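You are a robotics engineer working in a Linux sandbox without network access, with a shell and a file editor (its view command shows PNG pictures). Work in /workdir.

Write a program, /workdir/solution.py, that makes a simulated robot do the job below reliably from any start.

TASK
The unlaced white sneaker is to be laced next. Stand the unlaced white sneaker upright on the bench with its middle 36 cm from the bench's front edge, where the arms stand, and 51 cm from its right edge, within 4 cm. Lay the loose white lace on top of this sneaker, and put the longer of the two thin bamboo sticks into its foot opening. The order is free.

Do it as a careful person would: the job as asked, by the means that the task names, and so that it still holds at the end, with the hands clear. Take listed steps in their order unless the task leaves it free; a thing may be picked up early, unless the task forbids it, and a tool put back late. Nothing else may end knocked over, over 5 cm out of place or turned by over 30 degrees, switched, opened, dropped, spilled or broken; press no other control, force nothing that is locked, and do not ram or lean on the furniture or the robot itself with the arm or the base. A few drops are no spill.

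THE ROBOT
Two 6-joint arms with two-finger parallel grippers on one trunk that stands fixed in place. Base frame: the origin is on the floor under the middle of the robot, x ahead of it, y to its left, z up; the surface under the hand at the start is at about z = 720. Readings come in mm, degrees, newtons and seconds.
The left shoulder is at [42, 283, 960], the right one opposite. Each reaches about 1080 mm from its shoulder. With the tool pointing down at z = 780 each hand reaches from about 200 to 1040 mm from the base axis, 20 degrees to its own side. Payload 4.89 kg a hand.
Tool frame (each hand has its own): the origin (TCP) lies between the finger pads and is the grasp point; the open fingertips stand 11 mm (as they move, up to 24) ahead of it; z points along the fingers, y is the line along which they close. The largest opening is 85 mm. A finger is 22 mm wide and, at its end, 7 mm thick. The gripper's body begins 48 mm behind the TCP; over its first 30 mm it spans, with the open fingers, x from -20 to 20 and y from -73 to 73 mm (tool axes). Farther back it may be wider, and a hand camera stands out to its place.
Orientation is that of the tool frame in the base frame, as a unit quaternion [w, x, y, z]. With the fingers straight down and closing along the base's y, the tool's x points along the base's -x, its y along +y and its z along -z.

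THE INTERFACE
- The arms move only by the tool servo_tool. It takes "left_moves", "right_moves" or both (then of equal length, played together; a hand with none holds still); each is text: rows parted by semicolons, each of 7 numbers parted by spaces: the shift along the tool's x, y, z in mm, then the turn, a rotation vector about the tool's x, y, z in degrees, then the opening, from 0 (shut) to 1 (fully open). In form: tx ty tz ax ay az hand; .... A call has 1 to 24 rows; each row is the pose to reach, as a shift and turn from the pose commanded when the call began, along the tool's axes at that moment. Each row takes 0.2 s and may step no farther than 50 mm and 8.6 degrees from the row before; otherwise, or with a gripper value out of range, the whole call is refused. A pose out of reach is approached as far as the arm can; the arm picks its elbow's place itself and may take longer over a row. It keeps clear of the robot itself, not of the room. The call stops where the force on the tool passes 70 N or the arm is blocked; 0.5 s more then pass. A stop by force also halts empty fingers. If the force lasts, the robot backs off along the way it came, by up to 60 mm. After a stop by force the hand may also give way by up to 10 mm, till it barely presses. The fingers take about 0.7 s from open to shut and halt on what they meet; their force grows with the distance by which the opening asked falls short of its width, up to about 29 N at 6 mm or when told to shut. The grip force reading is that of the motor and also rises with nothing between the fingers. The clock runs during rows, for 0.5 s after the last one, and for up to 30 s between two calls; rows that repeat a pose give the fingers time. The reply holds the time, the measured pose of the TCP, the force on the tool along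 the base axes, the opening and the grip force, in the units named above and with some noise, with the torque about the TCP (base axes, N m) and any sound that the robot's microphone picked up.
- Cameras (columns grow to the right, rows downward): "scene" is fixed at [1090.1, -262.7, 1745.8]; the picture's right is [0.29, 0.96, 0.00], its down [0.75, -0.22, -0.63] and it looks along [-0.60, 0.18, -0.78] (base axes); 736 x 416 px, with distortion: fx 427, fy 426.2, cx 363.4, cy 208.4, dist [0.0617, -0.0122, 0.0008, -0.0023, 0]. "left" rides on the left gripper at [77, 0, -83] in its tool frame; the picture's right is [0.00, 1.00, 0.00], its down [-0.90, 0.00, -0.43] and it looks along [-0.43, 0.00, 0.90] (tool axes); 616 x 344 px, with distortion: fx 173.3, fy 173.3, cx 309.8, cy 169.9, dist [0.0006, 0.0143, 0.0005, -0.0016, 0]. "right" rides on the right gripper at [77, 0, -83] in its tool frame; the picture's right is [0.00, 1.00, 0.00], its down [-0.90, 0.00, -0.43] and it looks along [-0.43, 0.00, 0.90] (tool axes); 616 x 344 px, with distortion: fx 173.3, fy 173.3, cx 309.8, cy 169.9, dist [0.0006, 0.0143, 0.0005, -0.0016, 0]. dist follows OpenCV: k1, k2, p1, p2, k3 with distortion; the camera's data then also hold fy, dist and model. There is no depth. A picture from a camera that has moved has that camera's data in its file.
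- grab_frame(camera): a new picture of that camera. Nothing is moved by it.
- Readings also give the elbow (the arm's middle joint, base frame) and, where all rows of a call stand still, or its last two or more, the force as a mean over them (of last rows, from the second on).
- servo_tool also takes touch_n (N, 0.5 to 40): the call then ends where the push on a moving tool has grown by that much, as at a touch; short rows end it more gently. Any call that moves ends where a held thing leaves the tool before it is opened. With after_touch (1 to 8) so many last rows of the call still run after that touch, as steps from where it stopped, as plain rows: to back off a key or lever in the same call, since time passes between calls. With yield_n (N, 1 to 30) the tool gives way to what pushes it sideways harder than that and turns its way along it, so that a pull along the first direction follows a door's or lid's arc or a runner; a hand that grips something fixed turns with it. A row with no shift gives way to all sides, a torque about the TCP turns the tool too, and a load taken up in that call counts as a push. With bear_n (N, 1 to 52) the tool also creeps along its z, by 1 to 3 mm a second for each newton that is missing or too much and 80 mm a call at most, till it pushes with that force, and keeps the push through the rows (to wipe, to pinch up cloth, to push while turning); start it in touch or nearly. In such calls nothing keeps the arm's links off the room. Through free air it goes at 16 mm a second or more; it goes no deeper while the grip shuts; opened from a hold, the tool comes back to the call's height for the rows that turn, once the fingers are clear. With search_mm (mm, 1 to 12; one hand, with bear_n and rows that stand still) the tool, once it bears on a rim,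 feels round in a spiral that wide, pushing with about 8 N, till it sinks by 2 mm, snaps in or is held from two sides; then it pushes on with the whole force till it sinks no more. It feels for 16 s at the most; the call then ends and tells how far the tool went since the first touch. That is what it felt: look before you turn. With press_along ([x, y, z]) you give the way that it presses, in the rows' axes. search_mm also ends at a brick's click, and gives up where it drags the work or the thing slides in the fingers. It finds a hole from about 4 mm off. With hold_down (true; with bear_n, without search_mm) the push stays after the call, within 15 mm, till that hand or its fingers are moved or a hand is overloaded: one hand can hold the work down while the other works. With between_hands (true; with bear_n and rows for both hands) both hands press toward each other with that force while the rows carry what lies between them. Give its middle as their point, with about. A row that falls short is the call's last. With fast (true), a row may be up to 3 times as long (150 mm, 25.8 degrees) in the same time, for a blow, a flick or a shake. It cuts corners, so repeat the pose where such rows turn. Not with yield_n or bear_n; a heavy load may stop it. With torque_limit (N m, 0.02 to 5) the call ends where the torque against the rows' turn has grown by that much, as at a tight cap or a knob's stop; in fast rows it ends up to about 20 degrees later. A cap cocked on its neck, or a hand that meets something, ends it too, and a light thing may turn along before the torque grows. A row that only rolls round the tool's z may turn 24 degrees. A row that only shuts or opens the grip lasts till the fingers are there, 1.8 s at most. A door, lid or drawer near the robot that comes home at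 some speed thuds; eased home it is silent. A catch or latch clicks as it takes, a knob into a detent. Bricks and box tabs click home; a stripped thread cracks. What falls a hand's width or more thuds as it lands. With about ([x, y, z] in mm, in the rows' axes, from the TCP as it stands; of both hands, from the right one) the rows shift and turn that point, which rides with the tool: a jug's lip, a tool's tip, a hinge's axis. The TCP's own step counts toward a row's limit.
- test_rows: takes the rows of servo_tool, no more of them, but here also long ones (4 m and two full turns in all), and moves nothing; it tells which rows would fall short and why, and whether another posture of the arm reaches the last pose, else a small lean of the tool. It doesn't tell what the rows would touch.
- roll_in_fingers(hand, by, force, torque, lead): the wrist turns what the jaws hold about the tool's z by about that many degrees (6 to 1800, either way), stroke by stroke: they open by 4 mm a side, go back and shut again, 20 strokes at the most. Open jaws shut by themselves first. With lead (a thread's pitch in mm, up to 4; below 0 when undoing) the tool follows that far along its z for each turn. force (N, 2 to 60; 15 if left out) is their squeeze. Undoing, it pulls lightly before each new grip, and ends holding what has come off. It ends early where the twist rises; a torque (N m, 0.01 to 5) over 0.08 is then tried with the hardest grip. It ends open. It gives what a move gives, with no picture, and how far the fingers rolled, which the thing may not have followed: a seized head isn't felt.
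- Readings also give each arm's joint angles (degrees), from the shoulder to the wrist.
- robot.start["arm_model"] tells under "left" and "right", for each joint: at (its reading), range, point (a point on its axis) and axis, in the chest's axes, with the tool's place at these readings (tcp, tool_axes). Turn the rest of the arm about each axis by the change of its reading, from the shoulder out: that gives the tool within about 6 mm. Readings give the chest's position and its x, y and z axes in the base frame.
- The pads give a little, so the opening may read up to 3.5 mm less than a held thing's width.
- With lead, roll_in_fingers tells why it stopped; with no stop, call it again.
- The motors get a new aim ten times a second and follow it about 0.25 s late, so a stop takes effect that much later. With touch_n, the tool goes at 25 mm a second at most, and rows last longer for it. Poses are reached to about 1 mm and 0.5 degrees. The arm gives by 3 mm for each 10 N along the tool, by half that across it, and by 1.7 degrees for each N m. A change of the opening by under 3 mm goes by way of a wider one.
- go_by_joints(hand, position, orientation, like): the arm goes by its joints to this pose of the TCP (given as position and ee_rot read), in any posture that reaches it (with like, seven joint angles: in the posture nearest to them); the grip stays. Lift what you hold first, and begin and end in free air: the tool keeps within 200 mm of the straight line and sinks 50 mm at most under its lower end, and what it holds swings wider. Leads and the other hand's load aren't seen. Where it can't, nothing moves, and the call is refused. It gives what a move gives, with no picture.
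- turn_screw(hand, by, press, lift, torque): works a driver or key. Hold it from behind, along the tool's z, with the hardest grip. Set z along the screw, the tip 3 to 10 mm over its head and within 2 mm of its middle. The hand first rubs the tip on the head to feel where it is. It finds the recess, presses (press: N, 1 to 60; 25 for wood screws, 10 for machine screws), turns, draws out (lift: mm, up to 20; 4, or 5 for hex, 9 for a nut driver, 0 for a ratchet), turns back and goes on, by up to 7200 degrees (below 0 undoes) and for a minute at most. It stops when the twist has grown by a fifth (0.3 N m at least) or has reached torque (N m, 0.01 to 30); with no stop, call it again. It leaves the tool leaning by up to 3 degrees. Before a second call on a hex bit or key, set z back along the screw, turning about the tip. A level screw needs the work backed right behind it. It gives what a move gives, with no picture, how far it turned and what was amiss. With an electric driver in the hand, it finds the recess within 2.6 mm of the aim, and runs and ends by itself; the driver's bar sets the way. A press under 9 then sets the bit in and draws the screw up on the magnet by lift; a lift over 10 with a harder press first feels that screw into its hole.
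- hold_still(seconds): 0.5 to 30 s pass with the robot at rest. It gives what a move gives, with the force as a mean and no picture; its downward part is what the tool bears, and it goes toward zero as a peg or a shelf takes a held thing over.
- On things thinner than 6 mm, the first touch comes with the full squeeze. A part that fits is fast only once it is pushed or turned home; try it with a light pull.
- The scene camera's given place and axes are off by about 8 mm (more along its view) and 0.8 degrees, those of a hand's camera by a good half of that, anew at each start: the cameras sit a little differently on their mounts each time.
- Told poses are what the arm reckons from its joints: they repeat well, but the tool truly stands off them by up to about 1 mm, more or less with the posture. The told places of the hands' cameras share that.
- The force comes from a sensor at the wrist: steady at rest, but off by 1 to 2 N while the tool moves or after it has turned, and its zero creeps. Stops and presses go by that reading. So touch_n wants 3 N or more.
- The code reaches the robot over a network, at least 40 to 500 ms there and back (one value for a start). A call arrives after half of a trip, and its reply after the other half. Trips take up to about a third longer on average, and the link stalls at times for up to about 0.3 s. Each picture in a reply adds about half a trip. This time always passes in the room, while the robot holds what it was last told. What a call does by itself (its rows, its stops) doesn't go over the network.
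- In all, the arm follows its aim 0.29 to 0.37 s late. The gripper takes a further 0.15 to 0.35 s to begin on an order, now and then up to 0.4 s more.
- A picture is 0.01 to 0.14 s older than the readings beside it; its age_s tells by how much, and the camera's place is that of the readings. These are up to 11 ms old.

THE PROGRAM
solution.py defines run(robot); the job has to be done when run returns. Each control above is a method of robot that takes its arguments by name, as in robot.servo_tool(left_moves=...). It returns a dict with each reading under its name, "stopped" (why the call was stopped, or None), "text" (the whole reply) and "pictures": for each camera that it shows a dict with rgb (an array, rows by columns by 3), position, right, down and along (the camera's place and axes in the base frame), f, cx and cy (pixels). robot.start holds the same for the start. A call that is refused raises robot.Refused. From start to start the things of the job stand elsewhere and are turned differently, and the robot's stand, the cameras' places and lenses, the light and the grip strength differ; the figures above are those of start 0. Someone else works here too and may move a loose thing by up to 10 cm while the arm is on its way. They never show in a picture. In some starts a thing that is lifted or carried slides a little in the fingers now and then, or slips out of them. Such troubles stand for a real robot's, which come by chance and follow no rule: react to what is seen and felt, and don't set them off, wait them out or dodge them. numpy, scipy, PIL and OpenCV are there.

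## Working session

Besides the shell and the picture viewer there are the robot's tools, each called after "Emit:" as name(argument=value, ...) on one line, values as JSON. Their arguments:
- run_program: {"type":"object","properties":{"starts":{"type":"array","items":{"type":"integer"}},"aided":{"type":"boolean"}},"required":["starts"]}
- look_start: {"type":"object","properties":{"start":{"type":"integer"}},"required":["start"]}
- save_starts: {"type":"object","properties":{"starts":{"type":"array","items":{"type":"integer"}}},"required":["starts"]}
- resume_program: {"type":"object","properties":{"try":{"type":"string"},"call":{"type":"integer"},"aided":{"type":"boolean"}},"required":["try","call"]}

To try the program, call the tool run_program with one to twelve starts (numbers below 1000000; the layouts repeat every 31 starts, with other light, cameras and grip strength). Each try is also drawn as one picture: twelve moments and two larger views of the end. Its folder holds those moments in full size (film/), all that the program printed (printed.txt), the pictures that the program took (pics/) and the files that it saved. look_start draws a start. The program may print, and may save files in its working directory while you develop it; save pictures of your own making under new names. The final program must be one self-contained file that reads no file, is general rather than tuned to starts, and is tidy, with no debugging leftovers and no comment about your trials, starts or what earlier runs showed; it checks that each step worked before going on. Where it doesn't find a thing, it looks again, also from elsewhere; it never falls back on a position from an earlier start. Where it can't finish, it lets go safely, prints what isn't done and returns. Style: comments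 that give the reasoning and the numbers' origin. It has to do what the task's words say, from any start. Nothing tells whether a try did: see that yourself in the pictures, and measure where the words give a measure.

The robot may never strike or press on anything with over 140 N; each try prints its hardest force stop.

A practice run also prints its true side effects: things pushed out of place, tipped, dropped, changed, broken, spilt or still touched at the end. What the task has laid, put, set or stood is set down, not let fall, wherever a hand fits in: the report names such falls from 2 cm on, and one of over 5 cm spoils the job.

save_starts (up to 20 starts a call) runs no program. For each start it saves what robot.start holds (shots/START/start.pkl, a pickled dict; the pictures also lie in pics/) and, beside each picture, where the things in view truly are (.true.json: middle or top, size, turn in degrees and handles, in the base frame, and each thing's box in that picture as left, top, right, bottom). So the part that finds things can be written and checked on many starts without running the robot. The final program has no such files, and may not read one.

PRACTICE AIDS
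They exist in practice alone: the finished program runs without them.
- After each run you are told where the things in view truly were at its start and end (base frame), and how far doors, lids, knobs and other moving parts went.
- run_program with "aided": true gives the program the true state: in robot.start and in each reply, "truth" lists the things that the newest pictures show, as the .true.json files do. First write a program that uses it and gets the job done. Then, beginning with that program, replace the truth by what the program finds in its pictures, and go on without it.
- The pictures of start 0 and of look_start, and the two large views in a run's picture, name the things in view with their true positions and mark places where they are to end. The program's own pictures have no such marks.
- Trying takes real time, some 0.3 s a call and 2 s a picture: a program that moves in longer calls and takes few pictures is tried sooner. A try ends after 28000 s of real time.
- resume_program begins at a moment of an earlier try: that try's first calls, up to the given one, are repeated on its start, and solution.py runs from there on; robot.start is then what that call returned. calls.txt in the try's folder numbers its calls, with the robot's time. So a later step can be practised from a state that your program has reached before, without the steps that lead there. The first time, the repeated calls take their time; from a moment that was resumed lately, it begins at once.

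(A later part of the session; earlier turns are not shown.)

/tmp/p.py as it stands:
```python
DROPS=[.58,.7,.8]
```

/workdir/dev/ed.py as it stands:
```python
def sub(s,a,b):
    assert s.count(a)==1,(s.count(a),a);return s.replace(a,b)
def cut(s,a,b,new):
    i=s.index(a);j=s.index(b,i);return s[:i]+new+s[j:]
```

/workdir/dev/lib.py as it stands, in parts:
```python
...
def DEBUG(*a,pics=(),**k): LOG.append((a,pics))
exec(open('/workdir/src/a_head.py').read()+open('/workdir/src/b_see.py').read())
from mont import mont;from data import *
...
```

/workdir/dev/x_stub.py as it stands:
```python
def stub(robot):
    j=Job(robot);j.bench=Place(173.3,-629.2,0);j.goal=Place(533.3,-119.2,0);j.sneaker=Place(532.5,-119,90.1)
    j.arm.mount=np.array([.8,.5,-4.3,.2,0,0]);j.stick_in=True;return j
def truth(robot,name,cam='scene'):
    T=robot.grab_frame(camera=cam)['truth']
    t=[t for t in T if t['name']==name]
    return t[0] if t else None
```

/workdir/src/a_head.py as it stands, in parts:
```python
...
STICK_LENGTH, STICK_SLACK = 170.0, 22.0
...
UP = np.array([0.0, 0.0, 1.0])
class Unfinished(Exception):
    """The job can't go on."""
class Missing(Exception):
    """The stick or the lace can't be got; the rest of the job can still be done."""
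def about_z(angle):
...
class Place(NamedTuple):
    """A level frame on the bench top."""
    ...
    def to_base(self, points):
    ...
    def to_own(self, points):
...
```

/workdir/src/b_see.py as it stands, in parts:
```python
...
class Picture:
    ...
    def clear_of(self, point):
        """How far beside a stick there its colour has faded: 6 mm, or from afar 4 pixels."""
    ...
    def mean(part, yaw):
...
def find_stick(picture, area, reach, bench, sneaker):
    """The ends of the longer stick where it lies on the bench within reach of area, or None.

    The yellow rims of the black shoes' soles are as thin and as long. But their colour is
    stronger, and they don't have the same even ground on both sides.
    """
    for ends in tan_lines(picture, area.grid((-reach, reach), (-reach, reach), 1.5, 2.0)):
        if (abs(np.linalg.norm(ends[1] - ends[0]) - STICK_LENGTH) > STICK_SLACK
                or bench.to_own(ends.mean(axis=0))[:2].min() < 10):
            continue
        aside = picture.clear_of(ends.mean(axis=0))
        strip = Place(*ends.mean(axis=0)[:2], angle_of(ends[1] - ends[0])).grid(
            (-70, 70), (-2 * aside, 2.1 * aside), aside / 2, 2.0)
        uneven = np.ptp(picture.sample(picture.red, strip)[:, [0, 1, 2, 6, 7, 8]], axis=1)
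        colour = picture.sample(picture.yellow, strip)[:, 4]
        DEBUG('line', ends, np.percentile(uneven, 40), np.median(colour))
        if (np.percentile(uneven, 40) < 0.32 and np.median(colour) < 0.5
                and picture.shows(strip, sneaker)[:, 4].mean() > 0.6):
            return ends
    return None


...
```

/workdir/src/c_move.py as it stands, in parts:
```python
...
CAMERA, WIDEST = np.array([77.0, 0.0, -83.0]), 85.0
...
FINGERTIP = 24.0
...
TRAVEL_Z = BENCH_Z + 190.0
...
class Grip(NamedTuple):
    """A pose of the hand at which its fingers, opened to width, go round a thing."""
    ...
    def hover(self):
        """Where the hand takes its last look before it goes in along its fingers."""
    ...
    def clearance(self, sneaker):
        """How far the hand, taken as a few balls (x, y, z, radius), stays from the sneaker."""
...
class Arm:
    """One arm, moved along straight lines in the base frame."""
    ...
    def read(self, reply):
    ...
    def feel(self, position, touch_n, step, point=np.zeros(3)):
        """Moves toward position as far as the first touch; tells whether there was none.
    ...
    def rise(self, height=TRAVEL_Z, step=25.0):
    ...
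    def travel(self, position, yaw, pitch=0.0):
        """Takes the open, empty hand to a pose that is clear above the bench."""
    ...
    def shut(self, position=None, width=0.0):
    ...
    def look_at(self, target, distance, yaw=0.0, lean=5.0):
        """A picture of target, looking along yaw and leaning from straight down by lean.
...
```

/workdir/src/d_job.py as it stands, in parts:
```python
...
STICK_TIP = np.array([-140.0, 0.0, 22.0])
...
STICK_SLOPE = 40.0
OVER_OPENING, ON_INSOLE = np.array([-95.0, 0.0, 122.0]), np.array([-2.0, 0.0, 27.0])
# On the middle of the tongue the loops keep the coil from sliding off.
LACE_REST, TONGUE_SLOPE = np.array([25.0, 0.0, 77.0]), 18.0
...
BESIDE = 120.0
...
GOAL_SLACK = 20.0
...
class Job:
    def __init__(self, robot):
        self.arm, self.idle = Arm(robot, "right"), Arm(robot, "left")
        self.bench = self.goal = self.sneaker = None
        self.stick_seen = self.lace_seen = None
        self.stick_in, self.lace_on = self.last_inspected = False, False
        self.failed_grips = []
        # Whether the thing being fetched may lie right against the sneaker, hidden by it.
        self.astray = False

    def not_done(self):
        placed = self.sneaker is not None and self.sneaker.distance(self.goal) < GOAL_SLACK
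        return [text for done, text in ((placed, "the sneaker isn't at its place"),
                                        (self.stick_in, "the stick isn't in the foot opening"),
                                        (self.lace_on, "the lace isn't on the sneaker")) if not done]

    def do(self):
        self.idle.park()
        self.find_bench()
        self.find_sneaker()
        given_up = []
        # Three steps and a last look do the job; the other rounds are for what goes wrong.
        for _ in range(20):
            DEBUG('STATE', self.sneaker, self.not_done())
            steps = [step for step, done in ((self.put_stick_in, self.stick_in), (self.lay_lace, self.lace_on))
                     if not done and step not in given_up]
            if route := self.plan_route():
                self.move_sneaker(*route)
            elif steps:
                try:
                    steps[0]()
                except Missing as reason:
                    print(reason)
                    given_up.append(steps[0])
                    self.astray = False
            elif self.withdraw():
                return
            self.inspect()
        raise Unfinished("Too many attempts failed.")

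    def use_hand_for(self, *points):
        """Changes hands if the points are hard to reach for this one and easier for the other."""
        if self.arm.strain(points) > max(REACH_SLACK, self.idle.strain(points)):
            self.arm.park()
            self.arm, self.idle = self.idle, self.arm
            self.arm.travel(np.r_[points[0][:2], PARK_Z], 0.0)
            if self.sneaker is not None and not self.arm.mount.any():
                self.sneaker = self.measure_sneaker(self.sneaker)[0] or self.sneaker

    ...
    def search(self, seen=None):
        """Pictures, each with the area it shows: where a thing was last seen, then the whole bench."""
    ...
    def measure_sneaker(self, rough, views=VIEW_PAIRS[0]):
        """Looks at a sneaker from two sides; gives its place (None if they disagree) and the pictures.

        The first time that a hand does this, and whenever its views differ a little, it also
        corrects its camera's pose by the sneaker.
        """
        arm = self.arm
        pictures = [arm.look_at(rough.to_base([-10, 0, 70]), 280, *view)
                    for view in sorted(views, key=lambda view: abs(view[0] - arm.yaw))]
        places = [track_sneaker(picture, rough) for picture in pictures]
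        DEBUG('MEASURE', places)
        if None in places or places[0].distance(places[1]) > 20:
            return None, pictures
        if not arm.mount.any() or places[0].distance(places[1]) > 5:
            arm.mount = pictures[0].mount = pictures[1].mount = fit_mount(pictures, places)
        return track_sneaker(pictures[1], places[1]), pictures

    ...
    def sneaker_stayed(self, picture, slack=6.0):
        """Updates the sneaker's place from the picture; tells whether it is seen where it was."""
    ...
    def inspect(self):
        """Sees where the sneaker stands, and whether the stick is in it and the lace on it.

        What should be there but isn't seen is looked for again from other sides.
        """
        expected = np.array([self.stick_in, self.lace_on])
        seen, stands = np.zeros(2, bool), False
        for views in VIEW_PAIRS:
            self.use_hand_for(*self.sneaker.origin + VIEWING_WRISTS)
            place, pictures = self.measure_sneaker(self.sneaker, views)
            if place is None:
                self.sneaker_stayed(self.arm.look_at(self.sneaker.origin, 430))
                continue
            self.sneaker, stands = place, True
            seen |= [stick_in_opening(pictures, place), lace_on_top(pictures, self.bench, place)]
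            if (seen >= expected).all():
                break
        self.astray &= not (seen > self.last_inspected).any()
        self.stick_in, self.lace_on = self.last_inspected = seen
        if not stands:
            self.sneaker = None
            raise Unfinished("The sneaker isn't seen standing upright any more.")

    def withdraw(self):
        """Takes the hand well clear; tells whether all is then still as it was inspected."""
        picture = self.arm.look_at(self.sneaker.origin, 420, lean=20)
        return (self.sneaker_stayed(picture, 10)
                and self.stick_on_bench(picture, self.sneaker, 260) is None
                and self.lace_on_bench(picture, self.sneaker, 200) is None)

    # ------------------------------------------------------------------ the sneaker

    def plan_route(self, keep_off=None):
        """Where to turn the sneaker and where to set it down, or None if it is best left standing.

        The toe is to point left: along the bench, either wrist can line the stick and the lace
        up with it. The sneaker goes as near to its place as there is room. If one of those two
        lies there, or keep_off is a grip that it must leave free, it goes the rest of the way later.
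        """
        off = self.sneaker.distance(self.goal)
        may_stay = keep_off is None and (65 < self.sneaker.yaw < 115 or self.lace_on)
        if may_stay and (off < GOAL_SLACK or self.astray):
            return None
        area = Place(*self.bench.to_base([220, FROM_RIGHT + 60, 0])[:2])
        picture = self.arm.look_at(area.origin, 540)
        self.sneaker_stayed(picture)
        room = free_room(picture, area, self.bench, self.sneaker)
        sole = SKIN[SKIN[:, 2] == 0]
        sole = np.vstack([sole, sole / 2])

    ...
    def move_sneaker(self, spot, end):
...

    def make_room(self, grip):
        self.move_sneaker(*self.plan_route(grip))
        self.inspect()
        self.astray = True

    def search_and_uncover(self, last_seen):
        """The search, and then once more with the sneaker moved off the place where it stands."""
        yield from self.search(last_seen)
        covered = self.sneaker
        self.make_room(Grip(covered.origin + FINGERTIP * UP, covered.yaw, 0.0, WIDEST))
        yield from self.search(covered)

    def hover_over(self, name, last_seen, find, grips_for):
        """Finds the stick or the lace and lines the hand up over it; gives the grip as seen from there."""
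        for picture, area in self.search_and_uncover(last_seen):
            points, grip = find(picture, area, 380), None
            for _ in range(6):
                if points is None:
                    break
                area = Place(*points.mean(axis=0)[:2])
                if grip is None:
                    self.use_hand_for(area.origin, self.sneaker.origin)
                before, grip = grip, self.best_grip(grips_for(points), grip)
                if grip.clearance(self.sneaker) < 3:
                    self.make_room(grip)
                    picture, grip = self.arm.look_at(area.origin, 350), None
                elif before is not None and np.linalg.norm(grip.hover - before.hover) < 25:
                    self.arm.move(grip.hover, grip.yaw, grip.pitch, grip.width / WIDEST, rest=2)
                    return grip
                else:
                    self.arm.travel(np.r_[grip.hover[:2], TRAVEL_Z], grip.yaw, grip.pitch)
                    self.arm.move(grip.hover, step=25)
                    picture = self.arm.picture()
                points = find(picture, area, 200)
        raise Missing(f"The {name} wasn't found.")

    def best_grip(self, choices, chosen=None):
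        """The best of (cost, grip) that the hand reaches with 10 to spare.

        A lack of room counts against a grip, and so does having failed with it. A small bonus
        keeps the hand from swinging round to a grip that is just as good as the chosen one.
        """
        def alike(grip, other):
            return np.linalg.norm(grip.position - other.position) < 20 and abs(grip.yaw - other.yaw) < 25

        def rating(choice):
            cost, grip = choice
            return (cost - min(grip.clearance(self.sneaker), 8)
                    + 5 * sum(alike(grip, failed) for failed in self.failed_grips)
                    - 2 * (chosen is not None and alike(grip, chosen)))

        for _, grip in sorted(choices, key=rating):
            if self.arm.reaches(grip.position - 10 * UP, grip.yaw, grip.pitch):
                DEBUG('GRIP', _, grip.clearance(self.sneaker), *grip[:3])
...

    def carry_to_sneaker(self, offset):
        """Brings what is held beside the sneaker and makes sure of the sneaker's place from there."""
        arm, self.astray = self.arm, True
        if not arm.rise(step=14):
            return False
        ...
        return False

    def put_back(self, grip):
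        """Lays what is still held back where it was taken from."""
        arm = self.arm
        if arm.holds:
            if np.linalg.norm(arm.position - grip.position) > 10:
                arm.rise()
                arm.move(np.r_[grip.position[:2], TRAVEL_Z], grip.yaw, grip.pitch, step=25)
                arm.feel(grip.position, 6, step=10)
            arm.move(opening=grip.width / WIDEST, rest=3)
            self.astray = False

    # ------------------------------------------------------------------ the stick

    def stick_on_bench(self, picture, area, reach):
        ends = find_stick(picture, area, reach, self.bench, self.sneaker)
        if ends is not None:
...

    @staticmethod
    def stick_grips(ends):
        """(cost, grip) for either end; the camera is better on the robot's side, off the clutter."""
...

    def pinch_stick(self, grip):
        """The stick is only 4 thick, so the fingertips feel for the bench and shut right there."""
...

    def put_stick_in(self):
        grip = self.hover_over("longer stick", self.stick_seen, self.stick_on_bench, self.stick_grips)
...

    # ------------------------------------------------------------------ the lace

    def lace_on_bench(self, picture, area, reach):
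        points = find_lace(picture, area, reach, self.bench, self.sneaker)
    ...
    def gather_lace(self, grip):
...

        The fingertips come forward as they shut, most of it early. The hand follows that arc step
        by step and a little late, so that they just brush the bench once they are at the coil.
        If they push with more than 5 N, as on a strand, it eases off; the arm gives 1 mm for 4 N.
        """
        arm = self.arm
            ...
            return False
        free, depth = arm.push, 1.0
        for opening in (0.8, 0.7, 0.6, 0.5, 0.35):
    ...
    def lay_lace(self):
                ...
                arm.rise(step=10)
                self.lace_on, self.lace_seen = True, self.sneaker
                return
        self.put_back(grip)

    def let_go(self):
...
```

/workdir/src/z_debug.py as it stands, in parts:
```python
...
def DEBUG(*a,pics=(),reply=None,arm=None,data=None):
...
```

View /tmp/a.png

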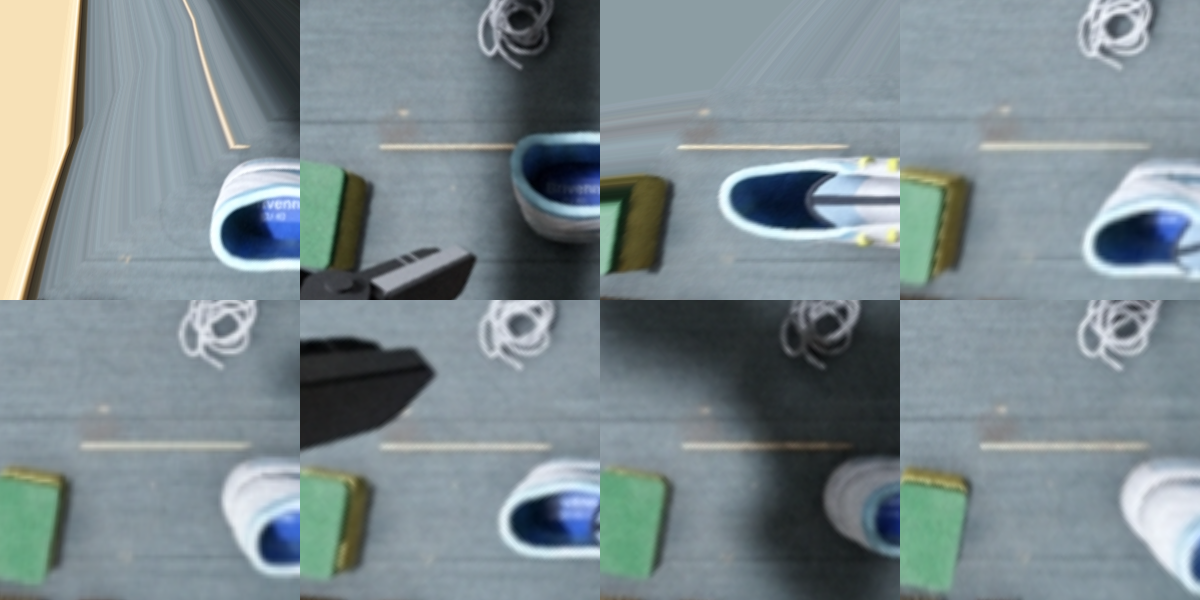

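```bash
cd /workdir && cat > /tmp/e.py <<'E'
import sys;sys.path.insert(0,'dev')
from ed import *
s=open('src/d_job.py').read()
s=cut(s,"        self.stick_seen = self.lace_seen = None","    def not_done","""        self.stick_in = self.lace_on = False
        self.failed_grips = []

""")
s=cut(s,"        given_up = []\n","    def use_hand_for",'''        left_at, given_up, astray = {}, [], None
        # Three steps and a last look do the job; the other rounds are for what goes wrong.
        for _ in range(20):
            DEBUG('STATE', self.sneaker, self.not_done())
            steps = (self.put_stick_in, self.stick_in), (self.lay_lace, self.lace_on)
            step = next((step for step, done in steps if not done and step not in given_up), None)
            # A thing that has gone astray may lie hidden against the sneaker, which could be
            # stood on it. So it is fetched before the sneaker is put right.
            if (step is None or step != astray) and (route := self.plan_route()):
                self.move_sneaker(*route)
            elif step is not None:
                try:
                    grip = step(left_at.get(step))
                    astray = None if self.put_back(grip) else step
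                    left_at[step] = Place(*self.arm.position[:2])
                except Missing as reason:
                    print(reason)
                    given_up.append(step)
            elif self.withdraw():
                return
            self.inspect()
        raise Unfinished("Too many attempts failed.")

''')
s=sub(s,"        self.astray &= not (seen > self.last_inspected).any()\n        self.stick_in, self.lace_on = self.last_inspected = seen\n","        self.stick_in, self.lace_on = seen\n")
s=sub(s,"(off < GOAL_SLACK or self.astray)","off < GOAL_SLACK")
s=cut(s,"        return (self.sneaker_stayed(picture, 10)","    # ------------------------------------------------------------------ the sneaker",'''        placed = [find for find, done in ((find_stick, self.stick_in), (find_lace, self.lace_on)) if done]
        return self.sneaker_stayed(picture, 10) and all(
            find(picture, self.sneaker, 240, self.bench, self.sneaker) is None for find in placed)

''')
s=cut(s,"    def make_room","    def best_grip",'''    def make_room(self, grip):
        self.move_sneaker(*self.plan_route(grip))
        self.inspect()

    def search_and_uncover(self, last_seen):
        """The search, and then once more with the sneaker moved off the place where it stands."""
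        yield from self.search(last_seen)
        covered = self.sneaker
        self.make_room(Grip(covered.origin + FINGERTIP * UP, covered.yaw, 0.0, WIDEST))
        yield from self.search(covered)

    def hover_over(self, name, last_seen, find, grips_for):
        """Finds the stick or the lace and lines the hand up over it; gives the grip as seen from there.

        What is found from afar is looked at from right above before the hand comes down.
        """
        for picture, area in self.search_and_uncover(last_seen):
            points, grip = find(picture, area, 380, self.bench, self.sneaker), None
            for _ in range(0 if points is None else 6):
                area = Place(*points.mean(axis=0)[:2])
                if grip is None:
                    self.use_hand_for(area.origin, self.sneaker.origin)
                    picture = self.arm.look_at(area.origin, 350)
                else:
                    self.arm.travel(np.r_[grip.hover[:2], TRAVEL_Z], grip.yaw, grip.pitch)
                    self.arm.move(grip.hover, step=25)
                    picture = self.arm.picture()
                points = find(picture, area, 200, self.bench, self.sneaker)
                if points is None:
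                    break
                before, grip = grip, self.best_grip(grips_for(points), grip)
                if grip.clearance(self.sneaker) < 3:
                    self.make_room(grip)
                    grip = None
                elif before is not None and np.linalg.norm(grip.hover - before.hover) < 25:
                    self.arm.move(grip.hover, grip.yaw, grip.pitch, grip.width / WIDEST, rest=2)
                    return grip
        raise Missing(f"The {name} wasn't found.")

''')
s=sub(s,"        arm, self.astray = self.arm, True\n","        arm = self.arm\n")
s=cut(s,"    def put_back","    @staticmethod\n    def stick_grips",'''    def put_back(self, grip):
        """If the hand still holds a thing, lays it back where it was taken from and tells so."""
        arm = self.arm
        if not arm.holds:
            return False
        if np.linalg.norm(arm.position - grip.position) > 10:
            arm.rise()
            arm.move(np.r_[grip.position[:2], TRAVEL_Z], grip.yaw, grip.pitch, step=25)
            arm.feel(grip.position, 6, step=10)
        arm.move(opening=grip.width / WIDEST, rest=3)
        return True

    # ------------------------------------------------------------------ the stick

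''')
s=cut(s,"    def lace_on_bench","    @staticmethod\n    def lace_grips","")
s=cut(s,"    def put_stick_in","    # ------------------------------------------------------------------ the lace",'''    def put_stick_in(self, last_seen):
        """One attempt; gives the grip that was tried."""
        grip = self.hover_over("longer stick", last_seen, find_stick, self.stick_grips)
        arm = self.arm
        if not self.pinch_stick(grip):
            self.failed_grips.append(grip)
        elif self.carry_to_sneaker(0):
            # It is tilted beside the sneaker, so that its tip can't catch the tongue.
            beside, over, inside = self.sneaker.to_base([OVER_OPENING + (0, BESIDE, 0), OVER_OPENING, ON_INSOLE])
            if (arm.move(beside, self.sneaker.yaw, STICK_SLOPE, step=25, turn=6, point=STICK_TIP)
                    and arm.move(over, step=25, rest=2, point=STICK_TIP) and arm.holds):
                arm.feel(inside, 4, step=6, point=STICK_TIP)
                # The collar is 80 high at its lowest; a tip 25 under that is inside.
                if self.sneaker.to_own(arm.position + arm.axes @ STICK_TIP)[2] < 55:
                    arm.move(opening=0.3, rest=3)
                    arm.move(arm.position - 50 * arm.axes[:, 2], step=12)
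                    self.stick_in = True
                else:
                    arm.move(over, step=12, point=STICK_TIP)
        return grip

''')
s=cut(s,"        free, depth = arm.push, 1.0","        arm = self.arm\n        if not self.gather_lace",'''        free, eased = arm.push, 0.0
        for width, ahead in CLOSING_ARC:
            arm.move(grip.position + (FINGERTIP - ahead - eased) * arm.axes[:, 2], opening=width / WIDEST)
            eased += max(arm.push - free - 5, 0) / 4
        return arm.shut(arm.position + UP)

    def lay_lace(self, last_seen):
        """One attempt; gives the grip that was tried."""
        grip = self.hover_over("white lace", last_seen, find_lace, self.lace_grips)
''')
s=sub(s,'''                self.lace_on, self.lace_seen = True, self.sneaker
                return
        self.put_back(grip)
''','''                self.lace_on = True
        return grip
''')
s=sub(s,'''        The fingertips come forward as they shut, most of it early. The hand follows that arc step
        by step and a little late, so that they just brush the bench once they are at the coil.
        If they push with more than 5 N, as on a strand, it eases off; the arm gives 1 mm for 4 N.
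''','''        The hand follows the fingertips' arc step by step, so that they just brush the bench. If
        they push with more than 5 N, as on a strand, it eases off; the arm gives 1 mm for 4 N.
''')
s=sub(s,"# On the middle of the tongue","""# How far the fingertips stand ahead of the TCP at each opening as they close. The last two
# steps add 1 to 2, as the strands need room under them when they are squeezed.
CLOSING_ARC = ((68, 17.4), (60, 19.2), (51, 20.6), (42, 21.8), (32, 23.2), (23, 24.8), (15, 26.0))
# On the middle of the tongue""")
open('src/d_job.py','w').write(s)
s=open('src/b_see.py').read()
s=sub(s,'''        if (abs(np.linalg.norm(ends[1] - ends[0]) - STICK_LENGTH) > STICK_SLACK
                or bench.to_own(ends.mean(axis=0))[:2].min() < 10):
            continue
        aside = picture.clear_of(ends.mean(axis=0))
''','''        aside = picture.clear_of(ends.mean(axis=0))
        # From afar an end may fade into a stain, so twice as much may be missing.
        missing = (STICK_LENGTH - np.linalg.norm(ends[1] - ends[0])) / STICK_SLACK
        if not -1 < missing < (2 if aside > 7 else 1) or bench.to_own(ends.mean(axis=0))[:2].min() < 10:
            continue
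''')
open('src/b_see.py','w').write(s)
E
python3 /tmp/e.py; grep -n "_seen\|astray" src/d_job.py | grep -v last_seen; cat > dev/x_drop2.py <<'E'
def _run(robot):
    j=stub(robot)
    mv=Arm.move;todo=list(DROPS)
    def move(self,position=None,yaw=None,pitch=None,*a,**k):
        if todo and pitch==-TONGUE_SLOPE:
            f=todo.pop(0)
            mv(self,position+about_z(j.sneaker.yaw)@[f[0],f[1],0],yaw,pitch,**k);mv(self,self.position-f[2]*UP,step=10);mv(self,opening=.8,rest=4);self.rise();self.opening=0;mv(self,rest=4)
            t=truth(robot,'white lace') or truth(robot,'white lace',self.side);print('drop',f,t and j.sneaker.to_own(t['centre']))
            return False
        return mv(self,position,yaw,pitch,*a,**k)
    Arm.move=move
    j.find_bench=j.find_sneaker=lambda:None
    try: j.do();print('END',j.not_done())
    except Unfinished as e: print('UNF',e,j.not_done())
E
echo "DROPS=[(0,-52,40),(0,50,0)]" > /tmp/p.py; python3 dev/build.py dev && python3 dev/mock.py 4 && python3 dev/build.py dev dev/x_stub.py /tmp/p.py dev/x_drop2.py
```

```text
46:        left_at, given_up, astray = {}, [], None
52:            # A thing that has gone astray may lie hidden against the sneaker, which could be
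54:            if (step is None or step != astray) and (route := self.plan_route()):
59:                    astray = None if self.put_back(grip) else step
1108 lines
Too many attempts failed.
Not finished: the lace isn't on the sneaker.
rounds 20
The unlaced white sneaker wasn't found.
Not finished: the sneaker isn't at its place; the stick isn't in the foot opening; the lace isn't on the sneaker.
rounds 0
mock
Not finished: the lace isn't on the sneaker.
rounds 12
mock
Not finished: the lace isn't on the sneaker.
rounds 17
1130 lines
```

Emit:
resume_program(try="017_start14", call=73, aided=true)

```text
start 14: the program ran to its end; ended at 1030 s after 768 calls; force stops 0; side effects: none; picture: runs/024_start14/film.png
truly, at the start (base frame, mm): unlaced white sneaker middle [339.0, 28.0, 773.0], turned -139.0 degrees; workbench top [535.0, -20.0, 720.0], turned -90.0 degrees; white lace middle [351.0, -257.0, 727.0]; bamboo lacing stick middle [570.0, 125.0, 722.0], turned 65.0 degrees; striped lace middle [679.0, 297.0, 750.0]; white sneaker middle [691.0, 245.0, 773.0], turned -54.0 degrees; shoe cleaner spray trigger middle [509.0, -531.0, 900.0], turned to -0.0 degrees (shut 0.0, open 20.0); blue palm brush middle [849.0, 232.0, 735.0], turned -65.0 degrees; sponge middle [550.0, -450.0, 736.0]; brown dusting brush middle [705.0, -385.0, 737.0], turned -2.0 degrees; cream polishing rag middle [722.0, -133.0, 726.0], its own corners [[643.0, -107.0, 723.0], [645.0, -108.0, 729.0], [794.0, -97.0, 729.0], [792.0, -94.0, 723.0]], 55% lying open; black canvas shoe middle [818.0, 60.0, 764.0], turned -6.0 degrees; black lace middle [881.0, 161.0, 742.0]; shoe cleaner spray middle [520.0, -560.0, 832.0], turned -70.0 degrees
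truly, at the end (base frame, mm): unlaced white sneaker middle [531.0, -118.0, 773.0], turned 90.0 degrees; workbench top [535.0, -20.0, 720.0], turned -90.0 degrees; white lace middle [494.0, -78.0, 786.0]; bamboo lacing stick middle [523.0, -142.0, 749.0], turned 93.0 degrees; cream polishing rag middle [688.0, -127.0, 726.0], its own corners [[610.0, -102.0, 723.0], [612.0, -103.0, 729.0], [760.0, -90.0, 729.0], [758.0, -88.0, 723.0]], 55% lying open; black canvas shoe middle [757.0, -32.0, 764.0], turned 169.0 degrees; shoe cleaner spray trigger middle [509.0, -531.0, 900.0], turned to -0.0 degrees (shut 0.0, open 20.0)
truly, parts that move: shoe cleaner spray trigger turns from 0 (shut) to 20 (open) degrees: -0 at the start, -0 to -0 on the way, -0 at the end
drop (0, -52, 40) [ -5.4 -81.4  12. ]
drop (0, 50, 0) [-7.9 73.5 21. ]
A thing lies out of reach.
The longer stick wasn't found.
END ["the stick isn't in the foot opening", "the lace isn't on the sneaker"]
rounds 11
```

```bash
cd /workdir && python3 dev/sum.py 024; grep "^END\|^GRIP" runs/024_start14/log.txt
```

```text
14 R L |C R g-30/0 g-30/0 on[0.019,0.015] |C L R L g-80/-30 R on[0.014,0.017] g-90/0 g-100/0 on[0.027,0.019] |SC g60/-30 g60/-30 on[0.017,0.025] |SC g-120/30 g-120/30 on[0.028,0.017] |SC g60/-30 g60/-30 on[0.017,0.023] |SC g30/0 g30/0 t100 t99 on[0.095,0.090] on[0.107,0.142] on[0.094,0.107] |SC g60/-30 L R on[0.096,0.063] on[0.136,0.075] on[0.103,0.084] on[0.051,0.101] |SKC on[0.082,0.043] |KC on[0.087,0.088] on[0.082,0.073] |SKC on[0.070,0.034] |KC
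GRIP 16.661 111.425 [ 346.7 -255.2  744. ] -30.0 0.0
GRIP 16.396 109.242 [ 348.9 -255.2  744. ] -30.0 0.0
GRIP 18.874 -11.532 [ 611.6 -114.6  746.3] -80.0 -30.0
END Place(x=483.299, y=-149.2, yaw=105) 61.309
GRIP 27.461 19.771 [ 603.2 -126.   744. ] -90.0 0.0
GRIP 27.995 26.178 [ 607.  -125.4  744. ] -100.0 0.0
GRIP 24.494 5.625 [ 399.8 -194.7  746.3] 60.0 -30.0
GRIP 24.814 7.292 [ 399.4 -197.3  746.3] 60.0 -30.0
GRIP 25.473 6.863 [ 400.2 -194.2  746.3] -120.0 30.0
GRIP 23.851 6.759 [ 401.3 -195.8  746.3] -120.0 30.0
GRIP 24.496 6.497 [ 399.7 -196.1  746.3] 60.0 -30.0
GRIP 23.153 7.433 [ 399.7 -198.2  746.3] 60.0 -30.0
GRIP 32.355 16.337 [ 403.4 -183.5  744. ] 30.0 0.0
GRIP 31.981 16.589 [ 403.3 -184.1  744. ] 30.0 0.0
GRIP 67.211 334.028 [928.5  70.3 746.3] 60.0 -30.0
END Place(x=533.3, y=50.8, yaw=90) 170.0
END Place(x=533.3, y=-119.2, yaw=90) 0.0
END Place(x=413.299, y=-199.2, yaw=105) 147.222
END Place(x=533.3, y=-119.2, yaw=90) 0.0
```

```bash
cd /workdir; ls; ls runs | tail -30; wc -l src/*.py; cat src/a_head.py src/c_move.py
```

```text
dev
pics
runs
shots
solution.py
src
start0
010_start5
010_start6
011_start1
011_start10
011_start12
011_start3
011_start41
011_start5
012_start1
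013_start1
014_start5
015_start1
016_start1
017_start12
017_start13
017_start14
017_start3
017_start4
017_start41
017_start6
017_start7
017_start8
017_start9
018_start14
019_start14
020_start14
021_start14
022_start14
023_start14
024_start14
  104 src/a_head.py
  370 src/b_see.py
  168 src/c_move.py
  446 src/d_job.py
   20 src/z_debug.py
 1108 total
"""Stands the unlaced white sneaker at its place on the bench, leans the longer bamboo
stick into its foot opening and lays the white lace on top of it.

Everything is found with the hand cameras. One hand works at a time, whichever has the
things in easy reach. Things may be moved by someone else or slip, so each is looked at
again just before it is touched, and a loop does whichever part of the job the pictures
show as not done.

Lengths are in mm, angles in degrees, forces in newtons. Sizes of the sneaker, the lace,
the sticks and the gripper are measures of those things; no place on the bench is assumed.
"""
from typing import NamedTuple

import cv2
import numpy as np
from scipy import ndimage
from scipy.optimize import least_squares
from scipy.signal import find_peaks
from scipy.spatial import cKDTree
from scipy.spatial.distance import cdist
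from scipy.spatial.transform import Rotation
from scipy.stats import siegelslopes

# From the task.
BENCH_Z = 720.0
FROM_FRONT, FROM_RIGHT = 360.0, 510.0

# The sneaker (275 x 107 x 107) in its own frame: the origin is on the bench under its
# middle, x runs to the toe, z up. Its ten yellow lace loops are its clearest marks.
LOOPS = np.array([(x, side * y, z) for side in (-1, 1) for x, y, z in (
    (-17.0, 31.0, 90.8), (1.8, 28.5, 86.0), (20.7, 28.0, 78.8), (40.3, 28.4, 70.4),
    (57.2, 27.6, 64.5))])
FOOT_OPENING = np.array([(x, y, 84.0) for x in (-95, -75, -55) for y in (-12, 12)])
WHITE_TOP = np.array([(x, y, z) for x, z in ((10, 82.0), (40, 72.0), (75, 52.0), (105, 52.0))
                      for y in (-12, 12)])
# Cross sections (x, half width at the sole, half width at the top, height) and, between
# them, points all over its sides and top.
SECTIONS = np.array([(-138, 10, 5, 60), (-120, 34, 20, 101), (-28, 42, 28, 107),
                     (45, 53, 34, 74), (100, 42, 28, 58), (138, 12, 8, 40)])
SKIN = np.array([(x, side * y, z)
                 for x, sole, top, height in np.linspace(SECTIONS[:-1], SECTIONS[1:], 10).reshape(-1, 4)
                 for y, z in (*np.linspace((sole, 0), (top, height), 9), (top / 3, height))
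                 for side in (-1, 1)])

# The long stick measures 170, the short one 115: a length within 22 of 170 tells the long one.
STICK_LENGTH, STICK_SLACK = 170.0, 22.0

# Warmth is log(red / blue), measured from the bench's. Bare bench stays within BARE of
# that, shadows included; the white of the lace and the sneaker lies at WHITE.
BARE, WHITE = 0.12, 0.08

UP = np.array([0.0, 0.0, 1.0])


class Unfinished(Exception):
    """The job can't go on."""


class Missing(Exception):
    """The stick or the lace can't be got; the rest of the job can still be done."""


def about_z(angle):
    return Rotation.from_euler("z", angle, degrees=True).as_matrix()


def heading(angle):
    """The level unit vector at this angle from the base's x."""
    return about_z(angle)[:, 0]


def angle_of(vector):
    return float(np.degrees(np.arctan2(vector[1], vector[0])))


def wrap(angle):
    return (angle + 180.0) % 360.0 - 180.0


class Place(NamedTuple):
    """A level frame on the bench top."""
    x: float
    y: float
    yaw: float = 0.0

    @property
    def origin(self):
        return np.array([self.x, self.y, BENCH_Z])

    def to_base(self, points):
        return np.asarray(points, float) @ about_z(self.yaw).T + self.origin

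    def to_own(self, points):
        return (np.asarray(points, float) - self.origin) @ about_z(self.yaw)

    def distance(self, other):
        return float(np.hypot(self.x - other.x, self.y - other.y))

    def grid(self, x_range, y_range, step, z=0.0):
        """Points in the base frame; rows run along this frame's x, columns along its y."""
        x, y = np.meshgrid(np.arange(*x_range, step), np.arange(*y_range, step), indexing="ij")
        return self.to_base(np.stack([x, y, np.full(x.shape, z)], axis=-1))


# ---------------------------------------------------------------------------- moving

# From the robot's description: the camera's place in the tool frame and the widest opening.
CAMERA, WIDEST = np.array([77.0, 0.0, -83.0]), 85.0
# The nearly shut fingertips stand this far ahead of the TCP.
FINGERTIP = 24.0
# At this height the fingertips pass well over the shoes and the stick's upper end (125).
TRAVEL_Z = BENCH_Z + 190.0
# Here they clear everything on the bench, the spray bottle (225) included.
PARK_Z = BENCH_Z + 360.0
# With the fingers down a hand reaches from about 280 to 870 from its arm's first axis, and
# it has to keep about 300 from the other arm's.
EASY_REACH, REACH_SLACK = 570.0, 220.0


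def tool_axes(yaw, pitch=0.0):
    """Fingers down with the camera behind them as seen along yaw; pitch tilts them toward it."""
    return about_z(yaw) @ Rotation.from_euler("y", 180.0 + pitch, degrees=True).as_matrix()


class Grip(NamedTuple):
    """A pose of the hand at which its fingers, opened to width, go round a thing."""
    position: np.ndarray
    yaw: float
    pitch: float
    width: float

    @property
    def hover(self):
        """Where the hand takes its last look before it goes in along its fingers."""
        return self.position - 120 * tool_axes(self.yaw, self.pitch)[:, 2]

    def clearance(self, sneaker):
        """How far the hand, taken as a few balls (x, y, z, radius), stays from the sneaker."""
        balls = np.array([(77, 0, -97, 30), (35, 0, -95, 25), (0, 0, -95, 42)] + [
            (0, side * y, z, radius) for side in (-1, 1) for y, z, radius in (
                (self.width / 2 + 4, 8, 12), (self.width / 2 + 8, -18, 15),
                (self.width / 4 + 28, -50, 22))])
        centres = self.position + balls[:, :3] @ tool_axes(self.yaw, self.pitch).T
        return float((cdist(sneaker.to_own(centres), SKIN) - balls[:, 3:]).min())


class Arm:
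    """One arm, moved along straight lines in the base frame."""

    def __init__(self, robot, side):
        self.robot, self.side = robot, side
        self.sign = 1 if side == "left" else -1
        # Where the first joint's axis stands, by the arm's model.
        self.foot = np.array([60.0, 420.0 * self.sign])
        self.mount = np.zeros(6)
        self.opening = 1.0
        self.read(robot.start)

    def read(self, reply):
        w, x, y, z = reply[f"{self.side}_ee_rot"]
        self.axes = Rotation.from_quat([x, y, z, w]).as_matrix()
        self.position = np.array(reply[f"{self.side}_position"], float)
        self.yaw = wrap(angle_of(self.axes[:, 1]) - 90)
        self.pitch = float(np.degrees(np.arcsin(self.axes[2, 0])))
        self.width = reply[f"{self.side}_gripper_width"]
        self.push = -float(self.axes[:, 2] @ reply[f"{self.side}_ft_force"])
        DEBUG('read', self.side, reply=reply, arm=self)

    @property
    def holds(self):
        """Whether something keeps the fingers from closing; the thinnest thing reads 3.5."""
        return self.width > self.opening * WIDEST + 1.5

    def strain(self, points):
        """How near the worst of the points comes to a limit of the reach, which lies at 290."""
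        own, other = (np.linalg.norm(np.array(points)[:, :2] - self.foot * (1, side), axis=1)
                      for side in (1, -1))
        return max(*abs(own - EASY_REACH), *(EASY_REACH + 20 - other))

    def reaches(self, position, yaw, pitch=0.0):
        """Whether the hand can take this pose without the wrist passing its end stop.

        The wrist turns 175 either way and stands 133 beside the arm's plane.
        """
        out = position[:2] - self.foot
        wrist = self.sign * (yaw - angle_of(out)) - np.degrees(133 / np.linalg.norm(out))
        if abs(wrist) > 163 or abs(yaw) > 173:
            return False
        # A row turns the short way round, so one in between leads the test the way that move goes.
        rows = self.rows([(np.r_[position[:2], max(self.position[2], TRAVEL_Z)],
                           tool_axes((self.yaw + yaw) / 2, pitch)), (position, tool_axes(yaw, pitch))])
        return "fall short" not in self.robot.test_rows(**{f"{self.side}_moves": rows})["text"]

    def rows(self, poses):
        return "; ".join(" ".join(f"{value:.3f}" for value in (
            *(position - self.position) @ self.axes,
            *Rotation.from_matrix(self.axes.T @ axes).as_rotvec(degrees=True), self.opening))
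            for position, axes in poses)

    def move(self, position=None, yaw=None, pitch=None, opening=None, step=40.0, turn=8.0,
             rest=1, point=np.zeros(3), **stops):
        """Brings point (in the tool frame) to position; tells whether nothing stopped it.

        step and turn are the most that a row may make; rest rows at the end let the arm settle.
        """
        if opening is not None:
            self.opening = opening
        position = self.position + self.axes @ point if position is None else position
        end = np.r_[position, self.yaw if yaw is None else yaw, self.pitch if pitch is None else pitch]
        for _ in range(4):
            start = np.r_[self.position + self.axes @ point, self.yaw, self.pitch]
            way = end - start
            count = int(max(np.linalg.norm(way[:3]) / step, np.linalg.norm(way[3:]) / turn)) + 1
            # A call has 24 rows at most, and a row's rotation vector stays under half a turn.
            part = np.minimum(np.arange(1, min(count + rest, 21) + 1) / count, 1)
            poses = [(v[:3] - tool_axes(*v[3:]) @ point, tool_axes(*v[3:]))
                     for v in start + part[:, None] * way]
            reply = self.robot.servo_tool(**{f"{self.side}_moves": self.rows(poses)}, **stops)
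            self.read(reply)
            if reply["stopped"]:
                return False
            if part[-1] == 1 and np.linalg.norm(self.position + self.axes @ point - position) < 10:
                return True
        return False

    def feel(self, position, touch_n, step, point=np.zeros(3)):
        """Moves toward position as far as the first touch; tells whether there was none.

        The force reading also jumps in free air, so a touch counts only once the next call
        gets no farther.
        """
        for _ in range(10):
            before = self.position
            if self.move(position, step=step, point=point, touch_n=touch_n):
                return True
            if np.linalg.norm(self.position - before) < 0.8:
                break
        return False

    def rise(self, height=TRAVEL_Z, step=25.0):
        return self.position[2] > height - 5 or self.move(np.r_[self.position[:2], height], step=step)

    def travel(self, position, yaw, pitch=0.0):
        """Takes the open, empty hand to a pose that is clear above the bench."""
        self.rise()
        return self.move(position, yaw, pitch, opening=1.0, rest=2)

    def shut(self, position=None, width=0.0):
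        # The fingers may begin 0.75 s late and need 0.7 s: five rows and the call's last 0.5 s.
        self.move(position, opening=width / WIDEST, rest=5)
        return self.holds

    def park(self):
        """Takes the hand out to its own side, out of the other one's way."""
        self.rise(PARK_Z, step=40)
        self.travel(np.array([380.0, 600.0 * self.sign, PARK_Z]), 0.0)

    def picture(self):
        data = self.robot.grab_frame(camera=self.side)["pictures"][self.side]
        DEBUG('picture', data=data, arm=self)
        return Picture(data, self.mount, self.width > 80)

    def look_at(self, target, distance, yaw=0.0, lean=5.0):
        """A picture of target, looking along yaw and leaning from straight down by lean.

        The middle of the part that the gripper leaves free lies 5 degrees off the fingers' line.
        """
        ray = np.sin(np.radians(lean)) * heading(yaw) - np.cos(np.radians(lean)) * UP
        self.travel(target - distance * ray - tool_axes(yaw, 5 - lean) @ CAMERA, yaw, 5 - lean)
        return self.picture()
```

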